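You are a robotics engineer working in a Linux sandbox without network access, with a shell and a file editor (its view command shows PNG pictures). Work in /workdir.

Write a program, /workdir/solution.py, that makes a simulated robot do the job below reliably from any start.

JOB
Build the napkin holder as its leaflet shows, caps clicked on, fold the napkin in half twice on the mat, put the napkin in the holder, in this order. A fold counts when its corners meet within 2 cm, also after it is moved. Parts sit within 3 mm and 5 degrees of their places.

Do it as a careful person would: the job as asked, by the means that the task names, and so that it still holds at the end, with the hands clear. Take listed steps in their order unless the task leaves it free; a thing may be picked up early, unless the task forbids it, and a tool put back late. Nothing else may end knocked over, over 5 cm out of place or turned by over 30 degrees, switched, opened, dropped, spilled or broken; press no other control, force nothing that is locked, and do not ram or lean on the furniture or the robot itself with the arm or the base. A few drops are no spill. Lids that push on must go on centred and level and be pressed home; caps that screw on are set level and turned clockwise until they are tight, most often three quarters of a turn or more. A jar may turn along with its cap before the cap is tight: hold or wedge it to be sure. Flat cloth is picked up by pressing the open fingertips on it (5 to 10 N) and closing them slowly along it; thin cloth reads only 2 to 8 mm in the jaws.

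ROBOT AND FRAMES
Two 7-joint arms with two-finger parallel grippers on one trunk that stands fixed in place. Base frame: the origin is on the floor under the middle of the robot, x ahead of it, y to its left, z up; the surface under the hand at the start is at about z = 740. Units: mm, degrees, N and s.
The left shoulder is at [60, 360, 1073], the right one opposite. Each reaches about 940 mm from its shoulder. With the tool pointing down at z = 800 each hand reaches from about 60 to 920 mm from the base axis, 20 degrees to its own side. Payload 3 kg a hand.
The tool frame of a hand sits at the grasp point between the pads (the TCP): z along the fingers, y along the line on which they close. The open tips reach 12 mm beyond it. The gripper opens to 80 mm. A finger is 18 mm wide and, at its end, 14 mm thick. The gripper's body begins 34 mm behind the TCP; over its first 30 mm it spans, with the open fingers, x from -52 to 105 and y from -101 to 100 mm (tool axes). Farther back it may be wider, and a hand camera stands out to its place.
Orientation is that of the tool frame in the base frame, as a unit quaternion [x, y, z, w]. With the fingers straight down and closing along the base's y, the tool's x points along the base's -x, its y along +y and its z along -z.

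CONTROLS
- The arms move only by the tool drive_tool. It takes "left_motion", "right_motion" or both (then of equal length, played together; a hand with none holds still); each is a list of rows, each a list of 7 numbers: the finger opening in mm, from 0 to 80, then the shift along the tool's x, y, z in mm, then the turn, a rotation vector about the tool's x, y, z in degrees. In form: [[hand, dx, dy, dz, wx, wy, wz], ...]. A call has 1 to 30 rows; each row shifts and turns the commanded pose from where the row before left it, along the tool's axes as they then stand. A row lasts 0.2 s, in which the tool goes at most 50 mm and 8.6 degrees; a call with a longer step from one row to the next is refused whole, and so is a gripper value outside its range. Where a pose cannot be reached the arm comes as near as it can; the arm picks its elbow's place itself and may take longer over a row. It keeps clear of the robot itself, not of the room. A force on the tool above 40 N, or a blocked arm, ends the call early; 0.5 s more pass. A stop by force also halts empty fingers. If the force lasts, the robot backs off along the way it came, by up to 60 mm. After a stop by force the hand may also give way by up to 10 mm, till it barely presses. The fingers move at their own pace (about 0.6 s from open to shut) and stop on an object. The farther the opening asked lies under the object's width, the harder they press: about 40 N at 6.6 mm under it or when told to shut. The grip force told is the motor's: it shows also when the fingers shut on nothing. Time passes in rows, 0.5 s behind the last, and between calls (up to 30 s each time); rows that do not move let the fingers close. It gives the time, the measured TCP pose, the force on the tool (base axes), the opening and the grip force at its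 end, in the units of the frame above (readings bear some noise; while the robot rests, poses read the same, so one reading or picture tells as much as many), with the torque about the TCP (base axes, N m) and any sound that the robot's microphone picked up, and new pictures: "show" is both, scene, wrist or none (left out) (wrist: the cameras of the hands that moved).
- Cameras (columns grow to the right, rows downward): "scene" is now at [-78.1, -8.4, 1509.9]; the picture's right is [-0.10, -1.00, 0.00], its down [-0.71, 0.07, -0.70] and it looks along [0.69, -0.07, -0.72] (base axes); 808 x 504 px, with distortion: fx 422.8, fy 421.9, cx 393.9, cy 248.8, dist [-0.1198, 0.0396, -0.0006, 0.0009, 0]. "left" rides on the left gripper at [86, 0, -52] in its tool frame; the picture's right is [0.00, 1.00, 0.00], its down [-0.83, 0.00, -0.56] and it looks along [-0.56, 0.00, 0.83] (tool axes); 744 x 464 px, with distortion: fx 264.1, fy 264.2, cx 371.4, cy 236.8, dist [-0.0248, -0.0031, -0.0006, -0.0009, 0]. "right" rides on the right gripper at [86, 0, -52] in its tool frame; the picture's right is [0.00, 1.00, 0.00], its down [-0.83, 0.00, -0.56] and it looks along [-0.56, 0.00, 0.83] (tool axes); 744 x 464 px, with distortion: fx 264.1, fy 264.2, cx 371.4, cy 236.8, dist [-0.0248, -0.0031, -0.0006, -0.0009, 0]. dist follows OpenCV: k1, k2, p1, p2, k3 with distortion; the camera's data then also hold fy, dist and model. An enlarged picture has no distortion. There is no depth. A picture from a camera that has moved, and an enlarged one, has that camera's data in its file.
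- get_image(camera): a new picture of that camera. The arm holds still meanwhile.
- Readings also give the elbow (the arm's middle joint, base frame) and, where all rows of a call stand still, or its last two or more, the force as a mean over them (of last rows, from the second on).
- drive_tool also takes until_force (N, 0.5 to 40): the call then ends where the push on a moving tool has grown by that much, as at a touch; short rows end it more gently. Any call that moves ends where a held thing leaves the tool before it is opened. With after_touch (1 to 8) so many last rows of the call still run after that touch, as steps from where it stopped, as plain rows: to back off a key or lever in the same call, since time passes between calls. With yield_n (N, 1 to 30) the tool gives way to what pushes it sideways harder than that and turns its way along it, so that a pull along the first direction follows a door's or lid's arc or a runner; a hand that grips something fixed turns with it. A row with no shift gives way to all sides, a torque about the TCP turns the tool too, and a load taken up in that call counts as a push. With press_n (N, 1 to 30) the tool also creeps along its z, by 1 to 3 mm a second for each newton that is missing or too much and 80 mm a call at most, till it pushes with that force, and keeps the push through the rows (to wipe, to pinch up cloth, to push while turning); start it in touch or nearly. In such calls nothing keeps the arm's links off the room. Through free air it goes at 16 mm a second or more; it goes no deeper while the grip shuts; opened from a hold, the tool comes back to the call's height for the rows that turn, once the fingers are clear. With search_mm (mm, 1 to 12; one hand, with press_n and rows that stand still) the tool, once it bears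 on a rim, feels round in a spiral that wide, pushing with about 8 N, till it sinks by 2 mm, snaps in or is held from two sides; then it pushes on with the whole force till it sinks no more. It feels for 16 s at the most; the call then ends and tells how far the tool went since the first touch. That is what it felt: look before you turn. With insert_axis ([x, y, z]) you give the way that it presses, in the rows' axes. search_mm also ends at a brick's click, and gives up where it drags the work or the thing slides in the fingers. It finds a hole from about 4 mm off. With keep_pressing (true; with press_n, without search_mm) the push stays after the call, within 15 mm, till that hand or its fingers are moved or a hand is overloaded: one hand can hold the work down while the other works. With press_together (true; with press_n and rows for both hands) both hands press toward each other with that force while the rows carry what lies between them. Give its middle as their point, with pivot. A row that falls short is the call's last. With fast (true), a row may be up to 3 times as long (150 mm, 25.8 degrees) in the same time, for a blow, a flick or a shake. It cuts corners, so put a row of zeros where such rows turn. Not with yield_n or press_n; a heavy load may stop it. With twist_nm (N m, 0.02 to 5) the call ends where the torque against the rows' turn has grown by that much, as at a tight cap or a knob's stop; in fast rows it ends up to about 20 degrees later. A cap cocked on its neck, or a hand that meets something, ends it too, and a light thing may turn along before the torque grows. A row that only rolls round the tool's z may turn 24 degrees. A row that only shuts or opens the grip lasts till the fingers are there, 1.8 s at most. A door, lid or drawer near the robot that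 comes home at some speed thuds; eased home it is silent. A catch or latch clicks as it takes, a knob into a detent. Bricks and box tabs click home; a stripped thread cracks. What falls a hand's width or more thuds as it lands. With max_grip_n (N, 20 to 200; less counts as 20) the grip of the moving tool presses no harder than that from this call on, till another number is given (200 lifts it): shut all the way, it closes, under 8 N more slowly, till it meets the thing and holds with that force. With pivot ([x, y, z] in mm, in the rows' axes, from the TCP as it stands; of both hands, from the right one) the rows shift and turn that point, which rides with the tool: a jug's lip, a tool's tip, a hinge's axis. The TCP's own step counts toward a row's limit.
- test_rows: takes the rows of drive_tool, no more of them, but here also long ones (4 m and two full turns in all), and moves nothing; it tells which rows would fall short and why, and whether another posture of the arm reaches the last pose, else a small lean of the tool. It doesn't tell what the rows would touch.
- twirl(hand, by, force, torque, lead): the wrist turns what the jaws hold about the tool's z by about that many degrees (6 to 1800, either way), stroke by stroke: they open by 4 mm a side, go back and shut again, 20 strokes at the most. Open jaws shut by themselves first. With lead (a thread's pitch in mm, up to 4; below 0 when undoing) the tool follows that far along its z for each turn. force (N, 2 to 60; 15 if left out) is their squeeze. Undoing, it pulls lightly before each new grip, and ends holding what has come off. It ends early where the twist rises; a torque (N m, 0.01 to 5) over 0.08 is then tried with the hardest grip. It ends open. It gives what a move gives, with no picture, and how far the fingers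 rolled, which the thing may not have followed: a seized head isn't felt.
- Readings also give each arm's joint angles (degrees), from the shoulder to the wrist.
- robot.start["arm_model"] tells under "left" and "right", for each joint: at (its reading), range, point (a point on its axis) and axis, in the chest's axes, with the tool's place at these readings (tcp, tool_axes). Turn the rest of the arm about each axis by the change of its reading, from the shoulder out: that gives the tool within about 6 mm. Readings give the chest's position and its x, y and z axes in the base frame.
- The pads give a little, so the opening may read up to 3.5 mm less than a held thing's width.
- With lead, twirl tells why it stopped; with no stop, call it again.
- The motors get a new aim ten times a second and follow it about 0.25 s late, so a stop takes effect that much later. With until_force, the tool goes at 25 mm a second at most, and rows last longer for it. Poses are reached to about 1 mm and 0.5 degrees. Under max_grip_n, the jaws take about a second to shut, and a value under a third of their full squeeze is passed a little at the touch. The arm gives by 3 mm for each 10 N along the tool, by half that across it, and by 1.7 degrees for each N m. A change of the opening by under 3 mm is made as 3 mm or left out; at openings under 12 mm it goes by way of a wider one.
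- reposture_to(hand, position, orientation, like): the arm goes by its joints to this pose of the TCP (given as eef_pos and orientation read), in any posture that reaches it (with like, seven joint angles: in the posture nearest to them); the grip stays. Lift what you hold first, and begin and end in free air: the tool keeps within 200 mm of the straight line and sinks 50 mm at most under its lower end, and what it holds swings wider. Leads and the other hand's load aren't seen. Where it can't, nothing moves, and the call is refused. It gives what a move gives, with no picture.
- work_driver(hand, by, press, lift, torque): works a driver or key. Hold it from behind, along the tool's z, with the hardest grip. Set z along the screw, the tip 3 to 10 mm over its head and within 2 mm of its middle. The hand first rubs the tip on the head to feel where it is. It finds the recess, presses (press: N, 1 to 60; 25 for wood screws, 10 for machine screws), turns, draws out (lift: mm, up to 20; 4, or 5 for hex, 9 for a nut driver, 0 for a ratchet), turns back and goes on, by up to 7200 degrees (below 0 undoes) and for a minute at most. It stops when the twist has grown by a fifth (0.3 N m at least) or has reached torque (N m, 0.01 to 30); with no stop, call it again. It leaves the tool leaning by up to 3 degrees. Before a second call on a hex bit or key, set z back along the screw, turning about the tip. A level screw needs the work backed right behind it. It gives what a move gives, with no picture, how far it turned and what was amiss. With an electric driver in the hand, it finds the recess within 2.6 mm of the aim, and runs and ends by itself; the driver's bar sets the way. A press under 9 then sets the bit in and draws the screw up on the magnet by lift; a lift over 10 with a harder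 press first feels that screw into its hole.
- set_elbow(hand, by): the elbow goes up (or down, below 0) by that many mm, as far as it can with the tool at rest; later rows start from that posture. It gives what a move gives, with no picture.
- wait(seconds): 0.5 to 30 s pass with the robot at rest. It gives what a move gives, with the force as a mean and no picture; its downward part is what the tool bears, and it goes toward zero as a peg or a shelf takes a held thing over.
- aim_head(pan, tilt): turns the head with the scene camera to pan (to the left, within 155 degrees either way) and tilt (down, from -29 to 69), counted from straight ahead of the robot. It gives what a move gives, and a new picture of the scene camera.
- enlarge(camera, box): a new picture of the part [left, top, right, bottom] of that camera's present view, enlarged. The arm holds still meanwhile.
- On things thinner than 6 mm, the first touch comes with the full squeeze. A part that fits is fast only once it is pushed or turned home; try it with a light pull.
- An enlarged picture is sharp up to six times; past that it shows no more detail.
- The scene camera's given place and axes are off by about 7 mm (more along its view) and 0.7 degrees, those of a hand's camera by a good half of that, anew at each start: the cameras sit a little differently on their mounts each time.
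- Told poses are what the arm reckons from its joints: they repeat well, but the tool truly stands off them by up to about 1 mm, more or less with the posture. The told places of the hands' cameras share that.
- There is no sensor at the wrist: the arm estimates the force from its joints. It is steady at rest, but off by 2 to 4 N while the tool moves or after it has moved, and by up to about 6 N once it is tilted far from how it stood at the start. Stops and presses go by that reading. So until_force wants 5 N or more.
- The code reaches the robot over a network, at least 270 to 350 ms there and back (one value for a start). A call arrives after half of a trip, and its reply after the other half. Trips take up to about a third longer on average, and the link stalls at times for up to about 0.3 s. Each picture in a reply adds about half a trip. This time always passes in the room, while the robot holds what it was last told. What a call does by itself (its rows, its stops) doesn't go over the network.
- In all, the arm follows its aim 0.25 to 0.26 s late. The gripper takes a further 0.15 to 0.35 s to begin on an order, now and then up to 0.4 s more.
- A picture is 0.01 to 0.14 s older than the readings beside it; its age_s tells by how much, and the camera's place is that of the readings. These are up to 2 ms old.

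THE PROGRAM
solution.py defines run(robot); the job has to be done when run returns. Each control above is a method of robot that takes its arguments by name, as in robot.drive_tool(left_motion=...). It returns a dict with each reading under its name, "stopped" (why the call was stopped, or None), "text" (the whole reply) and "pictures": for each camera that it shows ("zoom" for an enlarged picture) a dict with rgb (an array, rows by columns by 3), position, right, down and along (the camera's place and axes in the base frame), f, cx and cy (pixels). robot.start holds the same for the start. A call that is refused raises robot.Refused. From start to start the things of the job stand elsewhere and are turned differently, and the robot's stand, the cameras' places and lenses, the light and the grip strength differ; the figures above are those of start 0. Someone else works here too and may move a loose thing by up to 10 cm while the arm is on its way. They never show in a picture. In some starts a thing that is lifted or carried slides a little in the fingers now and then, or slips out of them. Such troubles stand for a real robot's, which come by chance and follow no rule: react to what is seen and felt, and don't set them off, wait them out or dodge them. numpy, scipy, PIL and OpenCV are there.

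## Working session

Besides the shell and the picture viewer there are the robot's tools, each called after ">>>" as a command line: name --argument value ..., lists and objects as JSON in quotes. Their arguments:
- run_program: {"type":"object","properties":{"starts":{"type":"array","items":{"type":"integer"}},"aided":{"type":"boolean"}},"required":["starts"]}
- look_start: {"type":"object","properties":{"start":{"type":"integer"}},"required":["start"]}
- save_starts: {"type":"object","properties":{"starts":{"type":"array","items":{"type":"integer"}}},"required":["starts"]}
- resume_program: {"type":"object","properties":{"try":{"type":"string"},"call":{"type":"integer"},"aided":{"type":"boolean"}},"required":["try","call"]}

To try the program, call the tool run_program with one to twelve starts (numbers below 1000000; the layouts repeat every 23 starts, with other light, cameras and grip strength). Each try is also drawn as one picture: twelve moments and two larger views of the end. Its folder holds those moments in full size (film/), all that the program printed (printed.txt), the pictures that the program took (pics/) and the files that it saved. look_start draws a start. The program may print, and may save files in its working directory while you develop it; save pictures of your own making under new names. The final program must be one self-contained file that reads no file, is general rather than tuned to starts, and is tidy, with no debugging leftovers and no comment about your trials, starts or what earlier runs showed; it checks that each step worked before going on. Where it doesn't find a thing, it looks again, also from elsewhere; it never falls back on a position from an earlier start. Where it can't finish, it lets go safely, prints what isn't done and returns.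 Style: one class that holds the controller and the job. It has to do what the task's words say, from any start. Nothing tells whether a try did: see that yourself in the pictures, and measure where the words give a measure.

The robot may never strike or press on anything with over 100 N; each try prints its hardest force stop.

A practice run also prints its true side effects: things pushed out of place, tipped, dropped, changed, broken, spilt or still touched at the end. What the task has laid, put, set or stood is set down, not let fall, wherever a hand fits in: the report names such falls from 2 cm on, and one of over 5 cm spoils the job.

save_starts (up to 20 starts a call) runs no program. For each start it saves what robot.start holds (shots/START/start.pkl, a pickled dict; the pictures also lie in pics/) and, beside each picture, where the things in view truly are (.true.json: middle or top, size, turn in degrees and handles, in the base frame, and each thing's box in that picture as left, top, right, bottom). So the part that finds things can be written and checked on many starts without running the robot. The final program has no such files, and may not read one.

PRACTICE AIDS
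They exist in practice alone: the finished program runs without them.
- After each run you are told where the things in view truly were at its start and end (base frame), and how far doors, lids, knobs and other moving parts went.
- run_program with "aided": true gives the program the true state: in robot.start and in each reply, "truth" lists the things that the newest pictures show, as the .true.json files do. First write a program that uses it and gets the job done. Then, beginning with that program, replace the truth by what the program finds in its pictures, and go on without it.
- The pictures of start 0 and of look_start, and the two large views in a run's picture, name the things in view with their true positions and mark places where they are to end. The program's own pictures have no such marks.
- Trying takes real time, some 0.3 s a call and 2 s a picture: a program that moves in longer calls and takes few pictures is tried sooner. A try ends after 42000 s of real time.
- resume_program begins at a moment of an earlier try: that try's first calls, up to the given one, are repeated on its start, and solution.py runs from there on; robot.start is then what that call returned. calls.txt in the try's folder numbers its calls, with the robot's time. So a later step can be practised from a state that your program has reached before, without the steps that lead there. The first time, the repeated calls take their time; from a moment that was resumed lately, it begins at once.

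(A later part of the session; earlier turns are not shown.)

>>> run_program --starts '[138,139,140,141,142,143]' --aided true

```text
start 138: the program ran to its end; ended at 929 s after 444 calls; force stops 0; side effects: none; picture: runs/198_start138/film.png
truly, at the start (base frame, mm): holder middle [559.0, -224.0, 768.0], turned -90.0 degrees; snowflake panel middle [542.0, -397.0, 764.0], turned -5.0 degrees; lettered panel middle [539.0, -433.0, 764.0], turned -5.0 degrees; snowflake panel middle [536.0, -469.0, 764.0], turned -5.0 degrees; lettered panel middle [533.0, -505.0, 764.0], turned -5.0 degrees; snow cap middle [799.0, -343.0, 750.0], turned -120.0 degrees; snow cap middle [808.0, -161.0, 750.0], turned -72.0 degrees; snow cap middle [744.0, -294.0, 750.0], turned -70.0 degrees; snow cap middle [723.0, -126.0, 750.0], turned 54.0 degrees; napkin middle [725.0, 180.0, 741.0], its own corners [[540.0, 328.0, 741.0], [576.0, -4.0, 741.0], [910.0, 40.0, 741.0], [874.0, 356.0, 741.0]], 98% lying open; mat top [710.0, 110.0, 740.0], turned 90.0 degrees; holder top [559.0, -224.0, 748.0], turned 90.0 degrees; panel rest middle [537.0, -451.0, 748.0], turned -95.0 degrees
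truly, at the end (base frame, mm): holder middle [555.0, -228.0, 768.0], turned -91.0 degrees; snowflake panel middle [554.0, -338.0, 768.0], turned -1.0 degrees; lettered panel middle [445.0, -227.0, 768.0], turned 89.0 degrees; snowflake panel middle [556.0, -118.0, 768.0], turned -1.0 degrees; lettered panel middle [665.0, -229.0, 768.0], turned 89.0 degrees; snow cap middle [590.0, -216.0, 757.0], turned 178.0 degrees; snow cap middle [505.0, -322.0, 758.0], turned 24.0 degrees; snow cap middle [443.0, -336.0, 798.0], turned -72.0 degrees; snow cap middle [446.0, -117.0, 799.0], turned 61.0 degrees; napkin middle [725.0, 180.0, 741.0], its own corners [[540.0, 328.0, 741.0], [576.0, -4.0, 741.0], [910.0, 40.0, 741.0], [874.0, 356.0, 741.0]], 98% lying open; mat top [710.0, 110.0, 740.0], turned 90.0 degrees; holder top [555.0, -228.0, 748.0], turned 89.0 degrees; star ornament pack middle [550.0, 610.0, 778.0], turned -90.0 degrees; snowflake ornament pack middle [650.0, 610.0, 778.0], turned -84.0 degrees; panel rest middle [537.0, -451.0, 748.0], turned -94.0 degrees; penguin ornament pack middle [750.0, 610.0, 778.0], turned -87.0 degrees
the white panel isn't where it was


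the cap isn't turned as it seemed to be
the cap isn't turned as it seemed to be
the cap isn't turned as it seemed to be
the cap isn't turned as it seemed to be
the cap isn't turned as it seemed to be
the cap isn't where it was
the cap isn't where it was
no cap can be brought to a post
the cap isn't where it was
no cap can be brought to a post
the cap isn't where it was
no cap can be brought to a post
no cap can be brought to a post
no cap can be brought to a post
no cap can be brought to a post
the cap isn't where it was
no cap can be brought to a post
no cap can be brought to a post
no cap can be brought to a post
calls 444 time 928

start 139: the program ran to its end; ended at 504 s after 263 calls; force stops 0; side effects: none; picture: runs/198_start139/film.png
truly, at the start (base frame, mm): holder middle [623.0, 6.0, 768.0], turned -85.0 degrees; snowflake panel middle [591.0, -191.0, 764.0], turned -7.0 degrees; lettered panel middle [587.0, -227.0, 764.0], turned -7.0 degrees; snowflake panel middle [582.0, -263.0, 764.0], turned -7.0 degrees; lettered panel middle [578.0, -298.0, 764.0], turned -7.0 degrees; snow cap middle [791.0, -140.0, 750.0], turned -171.0 degrees; snow cap middle [801.0, 12.0, 750.0], turned -178.0 degrees; snow cap middle [788.0, -35.0, 750.0], turned -100.0 degrees; snow cap middle [792.0, -245.0, 750.0], turned 100.0 degrees; napkin middle [692.0, 366.0, 741.0], its own corners [[490.0, 489.0, 741.0], [566.0, 165.0, 741.0], [892.0, 248.0, 741.0], [818.0, 559.0, 741.0]], 98% lying open; mat top [710.0, 360.0, 740.0], turned 90.0 degrees; holder top [623.0, 6.0, 748.0], turned 95.0 degrees; panel rest middle [585.0, -245.0, 748.0], turned -97.0 degrees; long snowflake arm middle [585.0, -372.0, 746.0], turned -3.0 degrees;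 long snowflake arm middle [735.0, -372.0, 746.0], turned 3.0 degrees; long snowflake arm middle [585.0, -438.0, 746.0], turned 1.0 degrees
truly, at the end (base frame, mm): holder middle [617.0, 1.0, 768.0], turned -84.0 degrees; snowflake panel middle [606.0, 111.0, 768.0], turned 6.0 degrees; lettered panel middle [727.0, 13.0, 768.0], turned 96.0 degrees; snowflake panel middle [629.0, -108.0, 768.0], turned 6.0 degrees; lettered panel middle [507.0, -10.0, 768.0], turned 96.0 degrees; snow cap middle [496.0, 99.0, 799.0], turned -120.0 degrees; snow cap middle [519.0, -120.0, 798.0], turned -134.0 degrees; snow cap middle [791.0, -27.0, 750.0], turned -102.0 degrees; snow cap middle [770.0, 2.0, 750.0], turned 46.0 degrees; napkin middle [692.0, 366.0, 741.0], its own corners [[490.0, 489.0, 741.0], [566.0, 165.0, 741.0], [892.0, 248.0, 741.0], [818.0, 559.0, 741.0]], 98% lying open; mat top [710.0, 360.0, 740.0], turned 90.0 degrees; holder top [617.0, 1.0, 748.0], turned 96.0 degrees; napkin holder leaflet middle [948.0, -42.0, 873.0], turned -89.0 degrees; star ornament pack middle [550.0, 860.0, 778.0], turned -90.0 degrees; snowflake ornament pack middle [650.0, 860.0, 778.0], turned -84.0 degrees; panel rest middle [584.0, -241.0, 748.0], turned -97.0 degrees



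no cap can be brought to a post
no cap can be brought to a post
no cap can be brought to a post
no cap can be brought to a post
no cap can be brought to a post
no cap can be brought to a post
no cap can be brought to a post
no cap can be brought to a post
no cap can be brought to a post
no cap can be brought to a post
no cap can be brought to a post
no cap can be brought to a post
no cap can be brought to a post
no cap can be brought to a post
no cap can be brought to a post
no cap can be brought to a post
no cap can be brought to a post
calls 263 time 504

start 140: the program ran to its end; ended at 825 s after 424 calls; force stops 0; side effects: none; picture: runs/198_start140/film.png
truly, at the start (base frame, mm): holder middle [652.0, -169.0, 768.0], turned -93.0 degrees; snowflake panel middle [558.0, -382.0, 764.0], turned 32.0 degrees; lettered panel middle [577.0, -412.0, 764.0], turned 32.0 degrees; snowflake panel middle [596.0, -442.0, 764.0], turned 32.0 degrees; lettered panel middle [616.0, -473.0, 764.0], turned 32.0 degrees; snow cap middle [818.0, -60.0, 750.0], turned 67.0 degrees; snow cap middle [816.0, -185.0, 750.0], turned -79.0 degrees; snow cap middle [755.0, -360.0, 750.0], turned 159.0 degrees; snow cap middle [797.0, -477.0, 750.0], turned 21.0 degrees; napkin middle [695.0, 201.0, 741.0], its own corners [[529.0, 369.0, 741.0], [525.0, 36.0, 741.0], [861.0, 38.0, 741.0], [864.0, 357.0, 741.0]], 98% lying open; mat top [710.0, 160.0, 740.0], turned 90.0 degrees; holder top [652.0, -169.0, 748.0], turned 87.0 degrees; long snowflake arm middle [585.0, -704.0, 746.0], turned -2.0 degrees; long snowflake arm middle [585.0, -770.0, 746.0], turned 3.0 degrees; long snowflake arm middle [585.0, -638.0, 746.0], turned 1.0 degrees; long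 snowflake arm middle [585.0, -572.0, 746.0], turned -3.0 degrees
truly, at the end (base frame, mm): holder middle [649.0, -176.0, 768.0], turned -92.0 degrees; snowflake panel middle [646.0, -286.0, 768.0], turned -2.0 degrees; lettered panel middle [760.0, -180.0, 768.0], turned 88.0 degrees; snowflake panel middle [653.0, -65.0, 768.0], turned -2.0 degrees; lettered panel middle [539.0, -172.0, 768.0], turned 88.0 degrees; snow cap middle [756.0, -289.0, 799.0], turned 63.0 degrees; snow cap middle [536.0, -282.0, 798.0], turned -127.0 degrees; snow cap middle [451.0, -184.0, 749.0], turned -35.0 degrees; snow cap middle [543.0, -62.0, 799.0], turned 62.0 degrees; napkin middle [695.0, 201.0, 741.0], its own corners [[529.0, 369.0, 741.0], [525.0, 36.0, 741.0], [861.0, 38.0, 741.0], [864.0, 357.0, 741.0]], 98% lying open; mat top [710.0, 160.0, 740.0], turned 90.0 degrees; holder top [649.0, -176.0, 748.0], turned 88.0 degrees; star ornament pack middle [550.0, 660.0, 778.0], turned -90.0 degrees; snowflake ornament pack middle [650.0, 660.0, 778.0], turned -84.0 degrees; panel rest middle [590.0, -433.0, 748.0], turned -58.0 degrees; penguin ornament pack middle [750.0, 660.0, 778.0], turned -87.0 degrees
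a move was stopped: stopped in row 5 (right hand): the held thing left the tool; the commanded pose is now the measured one
no panel can be brought to its slots



the cap isn't turned as it seemed to be
the cap isn't where it was
the cap isn't where it was
the cap isn't turned as it seemed to be
the hands can't get at the fallen cap
the cap isn't turned as it seemed to be
the hands can't get at the fallen cap
the cap isn't turned as it seemed to be
the hands can't get at the fallen cap
the cap isn't turned as it seemed to be
the hands can't get at the fallen cap
the cap isn't turned as it seemed to be
the hands can't get at the fallen cap
the cap isn't turned as it seemed to be
calls 424 time 825

start 141: the program ran to its end; ended at 544 s after 273 calls; force stops 0; side effects: none; picture: runs/198_start141/film.png
truly, at the start (base frame, mm): holder middle [586.0, 24.0, 768.0], turned -92.0 degrees; snowflake panel middle [652.0, -188.0, 764.0], turned -30.0 degrees; lettered panel middle [634.0, -219.0, 764.0], turned -30.0 degrees; snowflake panel middle [616.0, -251.0, 764.0], turned -30.0 degrees; lettered panel middle [598.0, -282.0, 764.0], turned -30.0 degrees; snow cap middle [816.0, 124.0, 750.0], turned 83.0 degrees; snow cap middle [769.0, 57.0, 750.0], turned -125.0 degrees; snow cap middle [773.0, -55.0, 750.0], turned 3.0 degrees; snow cap middle [790.0, -114.0, 750.0], turned 80.0 degrees; napkin middle [710.0, 360.0, 741.0], its own corners [[525.0, 508.0, 741.0], [560.0, 177.0, 741.0], [894.0, 219.0, 741.0], [860.0, 536.0, 741.0]], 98% lying open; mat top [710.0, 360.0, 740.0], turned 90.0 degrees; holder top [586.0, 24.0, 748.0], turned 88.0 degrees; panel rest middle [625.0, -235.0, 748.0], turned -120.0 degrees; long snowflake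 arm middle [585.0, -372.0, 746.0], turned -3.0 degrees; long snowflake arm middle [735.0, -372.0, 746.0], turned 3.0 degrees; long snowflake arm middle [585.0, -438.0, 746.0], turned 1.0 degrees
truly, at the end (base frame, mm): holder middle [581.0, 21.0, 768.0], turned -92.0 degrees; snowflake panel middle [583.0, 131.0, 768.0], turned -2.0 degrees; lettered panel middle [691.0, 18.0, 768.0], turned 88.0 degrees; snowflake panel middle [578.0, -89.0, 768.0], turned -2.0 degrees; lettered panel middle [471.0, 25.0, 768.0], turned 88.0 degrees; snow cap middle [673.0, 103.0, 758.0], turned 13.0 degrees; snow cap middle [473.0, 134.0, 799.0], turned 26.0 degrees; snow cap middle [468.0, -86.0, 799.0], turned -70.0 degrees; snow cap middle [688.0, -92.0, 798.0], turned 68.0 degrees; napkin middle [710.0, 360.0, 741.0], its own corners [[525.0, 508.0, 741.0], [560.0, 177.0, 741.0], [894.0, 219.0, 741.0], [860.0, 536.0, 741.0]], 98% lying open; mat top [710.0, 360.0, 740.0], turned 90.0 degrees; holder top [581.0, 21.0, 748.0], turned 88.0 degrees; napkin holder leaflet middle [944.0, -65.0, 873.0], turned -90.0 degrees; star ornament pack middle [550.0, 860.0, 778.0], turned -90.0 degrees; panel rest middle [625.0, -236.0, 748.0], turned -120.0 degrees; snowflake ornament pack middle [650.0, 860.0, 778.0], turned -84.0 degrees



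no cap can be brought to a post
no cap can be brought to a post
no cap can be brought to a post
no cap can be brought to a post
no cap can be brought to a post
no cap can be brought to a post
no cap can be brought to a post
no cap can be brought to a post
no cap can be brought to a post
no cap can be brought to a post
no cap can be brought to a post
no cap can be brought to a post
no cap can be brought to a post
no cap can be brought to a post
no cap can be brought to a post
no cap can be brought to a post
calls 273 time 543

start 142: the program ran to its end; ended at 1031 s after 449 calls; force stops 0; side effects: none; picture: runs/198_start142/film.png
truly, at the start (base frame, mm): holder middle [528.0, -69.0, 768.0], turned -97.0 degrees; snowflake panel middle [598.0, -237.0, 764.0], turned -1.0 degrees; lettered panel middle [597.0, -273.0, 764.0], turned -1.0 degrees; snowflake panel middle [597.0, -309.0, 764.0], turned -1.0 degrees; lettered panel middle [596.0, -345.0, 764.0], turned -1.0 degrees; snow cap middle [792.0, 12.0, 750.0], turned 35.0 degrees; snow cap middle [771.0, -329.0, 750.0], turned -46.0 degrees; snow cap middle [730.0, 7.0, 750.0], turned 44.0 degrees; snow cap middle [717.0, -163.0, 750.0], turned -54.0 degrees; napkin middle [737.0, 259.0, 741.0], its own corners [[557.0, 412.0, 741.0], [582.0, 80.0, 741.0], [917.0, 112.0, 741.0], [892.0, 430.0, 741.0]], 97% lying open; mat top [710.0, 260.0, 740.0], turned 90.0 degrees; holder top [528.0, -69.0, 748.0], turned 83.0 degrees; panel rest middle [597.0, -291.0, 748.0], turned -91.0 degrees; long snowflake arm middle [585.0, -472.0, 746.0], turned -3.0 degrees; long snowflake arm middle [585.0, -538.0, 746.0], turned 1.0 degrees; long snowflake arm middle [735.0, -472.0, 746.0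], turned 3.0 degrees
truly, at the end (base frame, mm): holder middle [521.0, -74.0, 768.0], turned -97.0 degrees; snowflake panel middle [534.0, 36.0, 768.0], turned -7.0 degrees; lettered panel middle [631.0, -86.0, 768.0], turned 83.0 degrees; snowflake panel middle [508.0, -183.0, 768.0], turned -7.0 degrees; lettered panel middle [412.0, -61.0, 768.0], turned 83.0 degrees; snow cap middle [424.0, 48.0, 798.0], turned 24.0 degrees; snow cap middle [375.0, -48.0, 750.0], turned -177.0 degrees; snow cap middle [825.0, -22.0, 750.0], turned -145.0 degrees; snow cap middle [399.0, -170.0, 798.0], turned -44.0 degrees; napkin middle [737.0, 259.0, 741.0], its own corners [[557.0, 412.0, 741.0], [582.0, 80.0, 741.0], [917.0, 112.0, 741.0], [892.0, 430.0, 741.0]], 97% lying open; mat top [710.0, 260.0, 740.0], turned 90.0 degrees; holder top [521.0, -74.0, 748.0], turned 83.0 degrees; napkin holder leaflet middle [944.0, -165.0, 873.0], turned -90.0 degrees; star ornament pack middle [550.0, 760.0, 778.0], turned -90.0 degrees; snowflake ornament pack middle [650.0, 760.0, 778.0], turned -84.0 degrees; penguin ornament pack middle [750.0, 760.0, 778.0], turned -87.0 degrees

the cap isn't where it was
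a move was stopped: stopped in row 5 (right hand): the held thing left the tool; the commanded pose is now the measured one
the cap isn't turned as it seemed to be
the cap isn't turned as it seemed to be
the cap isn't turned as it seemed to be
the cap isn't where it was
the cap isn't turned as it seemed to be

the cap isn't turned as it seemed to be
the hands can't get at the fallen cap
the cap isn't turned as it seemed to be
the hands can't get at the fallen cap
the cap isn't turned as it seemed to be
the hands can't get at the fallen cap
the cap isn't where it was
the cap isn't where it was
the cap isn't where it was
calls 449 time 1031

start 143: the program ran to its end; ended at 1075 s after 531 calls; force stops 0; side effects: none; picture: runs/198_start143/film.png
truly, at the start (base frame, mm): holder middle [647.0, -97.0, 768.0], turned -84.0 degrees; snowflake panel middle [649.0, -290.0, 764.0], turned -9.0 degrees; lettered panel middle [643.0, -326.0, 764.0], turned -9.0 degrees; snowflake panel middle [638.0, -361.0, 764.0], turned -9.0 degrees; lettered panel middle [632.0, -397.0, 764.0], turned -9.0 degrees; snow cap middle [814.0, -24.0, 750.0], turned -109.0 degrees; snow cap middle [816.0, 42.0, 750.0], turned -106.0 degrees; snow cap middle [813.0, -125.0, 750.0], turned -93.0 degrees; snow cap middle [798.0, -356.0, 750.0], turned 149.0 degrees; napkin middle [652.0, 278.0, 741.0], its own corners [[496.0, 456.0, 741.0], [472.0, 123.0, 741.0], [808.0, 105.0, 741.0], [831.0, 424.0, 741.0]], 98% lying open; mat top [710.0, 260.0, 740.0], turned 90.0 degrees; holder top [647.0, -97.0, 748.0], turned 96.0 degrees; panel rest middle [640.0, -344.0, 748.0], turned -99.0 degrees; long snowflake arm middle [585.0, -472.0, 746.0], turned -3.0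 degrees
truly, at the end (base frame, mm): holder middle [647.0, -100.0, 768.0], turned -82.0 degrees; snowflake panel middle [632.0, 10.0, 768.0], turned 8.0 degrees; lettered panel middle [757.0, -85.0, 768.0], turned 98.0 degrees; snowflake panel middle [662.0, -209.0, 768.0], turned 8.0 degrees; lettered panel middle [539.0, -114.0, 768.0], turned 98.0 degrees; snow cap middle [524.0, -6.0, 798.0], turned -128.0 degrees; snow cap middle [596.0, -177.0, 758.0], turned 98.0 degrees; snow cap middle [813.0, -125.0, 750.0], turned -93.0 degrees; napkin middle [652.0, 278.0, 741.0], its own corners [[496.0, 456.0, 741.0], [472.0, 123.0, 741.0], [808.0, 105.0, 741.0], [831.0, 424.0, 741.0]], 98% lying open; mat top [710.0, 260.0, 740.0], turned 90.0 degrees; holder top [647.0, -100.0, 748.0], turned 98.0 degrees; panel rest middle [641.0, -341.0, 748.0], turned -100.0 degrees; star ornament pack middle [550.0, 760.0, 778.0], turned -90.0 degrees; long snowflake arm middle [585.0, -472.0, 746.0], turned -3.0 degrees; snowflake ornament pack middle [650.0, 760.0, 778.0], turned -84.0 degrees; long snowflake arm middle [735.0, -472.0, 746.0], turned 3.0 degrees


the cap doesn't click on
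the cap doesn't click on
the cap doesn't click on
the cap doesn't click on
the cap doesn't click on
the cap doesn't click on
the cap doesn't click on
the cap doesn't click on
the cap doesn't click on
the cap doesn't click on
the cap doesn't click on
the cap doesn't click on
the cap doesn't click on
the cap doesn't click on
the cap doesn't click on
the cap doesn't click on
the cap doesn't click on
the cap doesn't click on
the cap doesn't click on
calls 531 time 1074
```

```bash
cd /workdir; cut -c1-330 dev/results.txt
```

```text
139 
   drop 655,54,758/0 !#113 
   drop 582,-53,758/0 !#153 
   drop 770,2,750/95 !#195 !no cap can be br#199 !no cap can be br#203 !no cap can be br#207 !no cap can be br#211 !no cap can be br#215 !no cap can be br#219 !no cap can be br#223 !no cap can be br#227 !no cap can be br#231 !no cap can be br#235 !no cap can be br#239 !no cap can be br#243 !no cap can be br#247 !no cap can be br
141 
   drop 552,-31,758/0 !#111 
   drop 674,101,758/143 !#152 
   drop 673,102,758/143 !#187 !no cap can be br#213 !no cap can be br#217 !no cap can be br#221 !no cap can be br#225 !no cap can be br#229 !no cap can be br#233 !no cap can be br#237 !no cap can be br#241 !no cap can be br#245 !no cap can be br#249 !no cap can be br#253 !no cap can be br#257 !no cap can be br#261 !no cap can be
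140 !a move was stopp#27 !no panel can be #54 
   drop 612,-246,758/0 !#133 
   drop 598,-199,758/0 !#175 
   drop 598,-199,758/0 778,-322,750/101 !#226 !cap isn't turned#238 
   stood@239 598,-199,758/0 451,-184,749/126 !cap isn't where #260 !cap isn't where #273 !cap isn't turned#328 !hands can't get #329 !cap isn't turned#347 !hands can't get #348 !cap isn't turned#366 !hands can't get #367 !cap isn't turned#385 !hands can't get #386 !cap isn't turned#404 !hands can't get #405 !cap isn't turned#423
138 !white panel isn'#63 
   drop 590,-218,757/126 !#120 
   drop 590,-218,757/126 506,-324,758/0 !#162 !cap isn't turned#172 !cap isn't turned#175 !cap isn't turned#178 !cap isn't turned#181 !cap isn't turned#184 !cap isn't where #187 !cap isn't where #196 !no cap can be br#238 !cap isn't where #250 !no cap can be br#267 !cap isn't where #292 !no cap can be br#309 !no cap can be br#32
142 
   drop 825,-22,750/95 !#112 !cap isn't where #146 !a move was stopp#164 !cap isn't turned#176 !cap isn't turned#179 !cap isn't turned#182 
   stood@183 369,-99,751/90 825,-22,750/95 !cap isn't where #208 !cap isn't turned#258 
   stood@259 331,-71,750/0 825,-22,750/95 
   drop 375,-48,750/152 825,-22,750/95 !#302 !cap isn't turned#320 !hands can't get #321 !cap isn't turned#339 !hands can't get #340 !cap isn't turned#358 !hands can't get #359 !cap isn't where #377 !cap isn't where #403 !cap isn't where #448 !a step failed ag#449
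143 
   drop 694,-21,758/0 !#116 
   drop 598,-147,758/0 !#156 !cap doesn't clic#205 !cap doesn't clic#223 !cap doesn't clic#241 !cap doesn't clic#259 !cap doesn't clic#277 !cap doesn't clic#295 !cap doesn't clic#313 !cap doesn't clic#331 !cap doesn't clic#349 !cap doesn't clic#367 !cap doesn't clic#385 !cap doesn't clic#403 !cap doesn't clic#421 !cap doesn't cl
```

```bash
cd /workdir && wc -l src/*.py && cat mk.sh dev.sh && cat src/00_head.py src/28_arm.py
```

```text
   39 src/00_head.py
  127 src/10_geo.py
   91 src/20_cam.py
  244 src/25_models.py
  235 src/27_find.py
  137 src/28_arm.py
  399 src/30_job.py
  279 src/32_build.py
  304 src/34_napkin.py
   25 src/39_run.py
 1880 total
#!/bin/bash
cat "$@" > /workdir/solution.py
#!/bin/bash
cd /workdir; cat src/*.py dev/spy.py "$@" > solution.py; python -m py_compile solution.py
"""Builds the napkin holder, folds the napkin twice on the mat and lays it in the holder."""
import contextlib
import functools
import itertools

import cv2
import numpy as np
from scipy import ndimage
from scipy.spatial.transform import Rotation

HANDS = ('left', 'right')
SIDE = {'left': 1, 'right': -1}
DOWN = np.diag([-1.0, 1.0, -1.0])
TABLE, TABLE_FRONT, MAT_HALF = 740.0, 285.0, 205.0

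# The kit, in mm. Heights count from the underside of each part.
BASE_HALF, FLOOR, POST_AT, POST_HALF, POST_TOP, PEG_TOP = 123.0, 8.0, 110.1, 12.0, 48.0, 56.0
PANEL_HALF, PANEL_THICK, PANEL_HIGH, RACK_FLOOR = 103.0, 6.0, 39.0, 4.0
CAP_RADIUS, CAP_SIDE, CAP_HIGH = 10.8, 11.0, 20.0

# Colours as (log R/B, log G*G/(R*B)), once the camera's cast is taken out.
COLOURS = {'table': (-0.09, 0.31), 'wood': (0.61, 0.17), 'mat': (0.60, -0.08),
           'blue': (-0.27, 0.13), 'white': (0.05, 0.01), 'check': (-0.18, -0.09)}

# The arms: limits of reach and wrist turn, and heights of the TCP.
MOST_STRETCH, MOST_TWIST = 705.0, 146.0
TRAVEL, HOVER = 900.0, 835.0

# The napkin is held this far inside its sides. On the open side of its first fold, the fingertips take the lower
# layer along only at the very edge; then they hold it farther in. A crease is taken this deep.
INSET, AT_EDGE, OPEN_INSET, CREASE_DEPTH = 17.0, -3.0, 12.0, 11.0

# The hands lay the hanging napkin down along a path of (ahead, height). It starts shallow, so that the free edges
# trail instead of tucking under; in the holder they trail over the far wall. A low drag at the end draws the
# layers even. The cloth then covers SPAN ahead.
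DRAG = ((24, 16), (3, 16), (0, 19))
MAT_PATH = ((255, 178), (238, 161), (180, 145), (140, 124), (92, 86), (50, 48), (34, 22)) + DRAG
HOLDER_PATH = ((215, 190), (185, 160), (165, 125), (145, 90), (125, 64), (90, 50), (55, 42), (34, 22)) + DRAG
SPAN = (-15, 152)


# ---------------------------------------------------------------- the arms

def shoulder(hand):
    return vec(60, 360 * SIDE[hand], 1073)


def stretch(hand, pose):
    """The distance from the shoulder to the wrist joint with the tool at this pose."""
    fingers = pose[:3, 2]
    back = shoulder(hand) - pose[:3, 3] + 207 * fingers
    return norm(back - 88 * unit(back - (back @ fingers) * fingers))


def twist(hand, pose):
    """How far the wrist's last joint is from the middle of its range at this pose."""
    return wrap(SIDE[hand] * (yaw_and_lean(pose)[0] - bearing(pose[:3, 3] - shoulder(hand))) + 45)


def strain(hand, pose):
    """A cost that grows as the arm nears its limits."""
    length, turned = stretch(hand, pose), abs(twist(hand, pose))
    if length > MOST_STRETCH or turned > MOST_TWIST:
        return np.inf
    return (max(0, length - 660, 320 - length) / 12) ** 2 + (max(0, turned - 100) / 20) ** 2 + length / 500


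def within_reach(hand, pose):
    """The pose, drawn in toward the shoulder as far as needed."""
    while stretch(hand, pose) > MOST_STRETCH - 15:
        pose = shifted(pose, 5 * unit(at(shoulder(hand) - pose[:3, 3], 0)))
    return pose


def leaning(hand, point, yaw):
    """The tool at this point and yaw, leaning no more than the arm needs to reach it."""
    toward = bearing(point - shoulder(hand))
    return next((pose for pose in (tool(point, yaw, lean, toward) for lean in range(45))
                 if stretch(hand, pose) < MOST_STRETCH - 8), tool(point, yaw, 45, toward))


def way_point(hand, pose):
    """A pose as seven numbers that can be blended: position, yaw within the wrist's range, lean."""
    yaw = bearing(pose[:3, 3] - shoulder(hand)) + SIDE[hand] * (twist(hand, pose) - 45)
    return np.r_[pose[:3, 3], yaw, yaw_and_lean(pose)[1]]


def motion_rows(points, openings):
    """The rows of drive_tool that lead through these way points."""
    poses = [frame(p[:3], turn(p[4:]) @ spin(p[3]) @ DOWN) for p in points]
    steps = [inverse(a) @ b for a, b in zip(poses, poses[1:])]
    return [np.r_[opening, step[:3, 3], rotvec_of(step[:3, :3])].tolist() for opening, step in zip(openings, steps)]


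def misfit(one, other):
    """Distance and angle between two poses."""
    step = inverse(one) @ other
    return norm(step[:3, 3]), norm(rotvec_of(step[:3, :3]))


def surface_points(boxes):
    points = [np.zeros((0, 3))]
    for middle, half in boxes:
        axes = [np.linspace(-h, h, 2 + int(h / 4)) for h in half]
        grid = np.stack(np.meshgrid(*axes), -1).reshape(-1, 3)
        points.append(apply(middle, grid[(np.abs(grid) > half - 1e-6).any(1)]))
    return np.concatenate(points)


@functools.lru_cache(maxsize=None)
def room_around_hand(opening):
    """The distance to the hand on a 4 mm grid in the tool's frame, and where that grid begins."""
    grid = np.stack(np.mgrid[-80:133:4, -128:129:4, -260:41:4], -1)
    return distance_to_boxes(hand_boxes(opening), grid.reshape(-1, 3)).reshape(grid.shape[:3]), grid[0, 0, 0]


def crowding(pose, opening, obstacles):
    """A cost that grows as the hand at this pose nears the obstacles."""
    distances, origin = room_around_hand(opening)
    room = ndimage.map_coordinates(distances, ((apply(inverse(pose), obstacles) - origin) / 4).T, order=1, cval=99).min(initial=99)
    return np.inf if room < 2 else (max(0, 14 - room) / 3) ** 2


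def cheapest(options, extra_cost, enough=12):
    """Of (cost, option) pairs, the one that costs least with its extra cost. That is only worked out
    where it can matter, and only till there are enough workable options."""
    best = (np.inf, None)
    for cost, option in sorted(options, key=lambda pair: pair[0]):
        if cost >= best[0] or not enough:
            break
        cost += extra_cost(option)
        enough -= cost < np.inf
        best = min(best, (cost, option), key=lambda pair: pair[0])
    return best


def hand_pair(grip, half, height, ahead=0.0):
    """The tools on either side of a frame on the table, with their cameras outward. One that leans stands higher."""
    poses = {}
    for hand in HANDS:
        pose = leaning(hand, apply(grip, (ahead, SIDE[hand] * half, height)), yaw_of(grip) - 90 * SIDE[hand])
        poses[hand] = shifted(pose, (0, 0, 0.4 * norm(yaw_and_lean(pose)[1]) * (height < 50)))
    return poses


def pair_distance(grip, half, ahead=0.0):
    """How far from its shoulder the farther hand of such a pair is."""
    return max(norm((apply(grip, (ahead, SIDE[hand] * half, 0)) - shoulder(hand))[:2]) for hand in HANDS)


def arms_cost(poses):
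    """A cost that grows as the wrists and forearms, taken as discs seen from above, near each other."""
    along, inward, radii = vec((0, 0, 50), (-88, 0, 55), (-88, 85, 45), (-200, 70, 40), (-300, 0, 60)).T
    discs = []
    for hand, pose in poses.items():
        flange = at(pose[:3, 3] - 207 * pose[:3, 2], 0)
        forearm = frame(flange, spin(bearing(flange - shoulder(hand)) - SIDE[hand] * 20))
        discs.append(apply(forearm, np.c_[along, -SIDE[hand] * inward, 0 * along]))
    room = (norm(discs[0][:, None] - discs[1]) - radii[:, None] - radii).min()
    return np.inf if room < 0 else (max(0, 30 - room) / 8) ** 2


def pair_cost(poses, opening, obstacles):
    return arms_cost(poses) + sum(crowding(pose, opening, obstacles) + strain(hand, pose) / 10 + (norm(yaw_and_lean(pose)[1]) / 12) ** 2
                                  for hand, pose in poses.items())


def path_cost(release, way, path, half, obstacles):
    """The cost of the worst station as a pair of hands lays the napkin down and opens."""
    return max(pair_cost(hand_pair(release, half, height, way * ahead), 4 if ahead > 0 else 30, obstacles) for ahead, height in path)


def cloth_outline(release, way, half, far=SPAN[1]):
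    """About where the napkin lies once it is released."""
    corners = ((SPAN[0], -1), (far, -1), (far, 1), (SPAN[0], 1))
    return apply(release, [(way * ahead, way * side * (half + INSET), 0) for ahead, side in corners])
```

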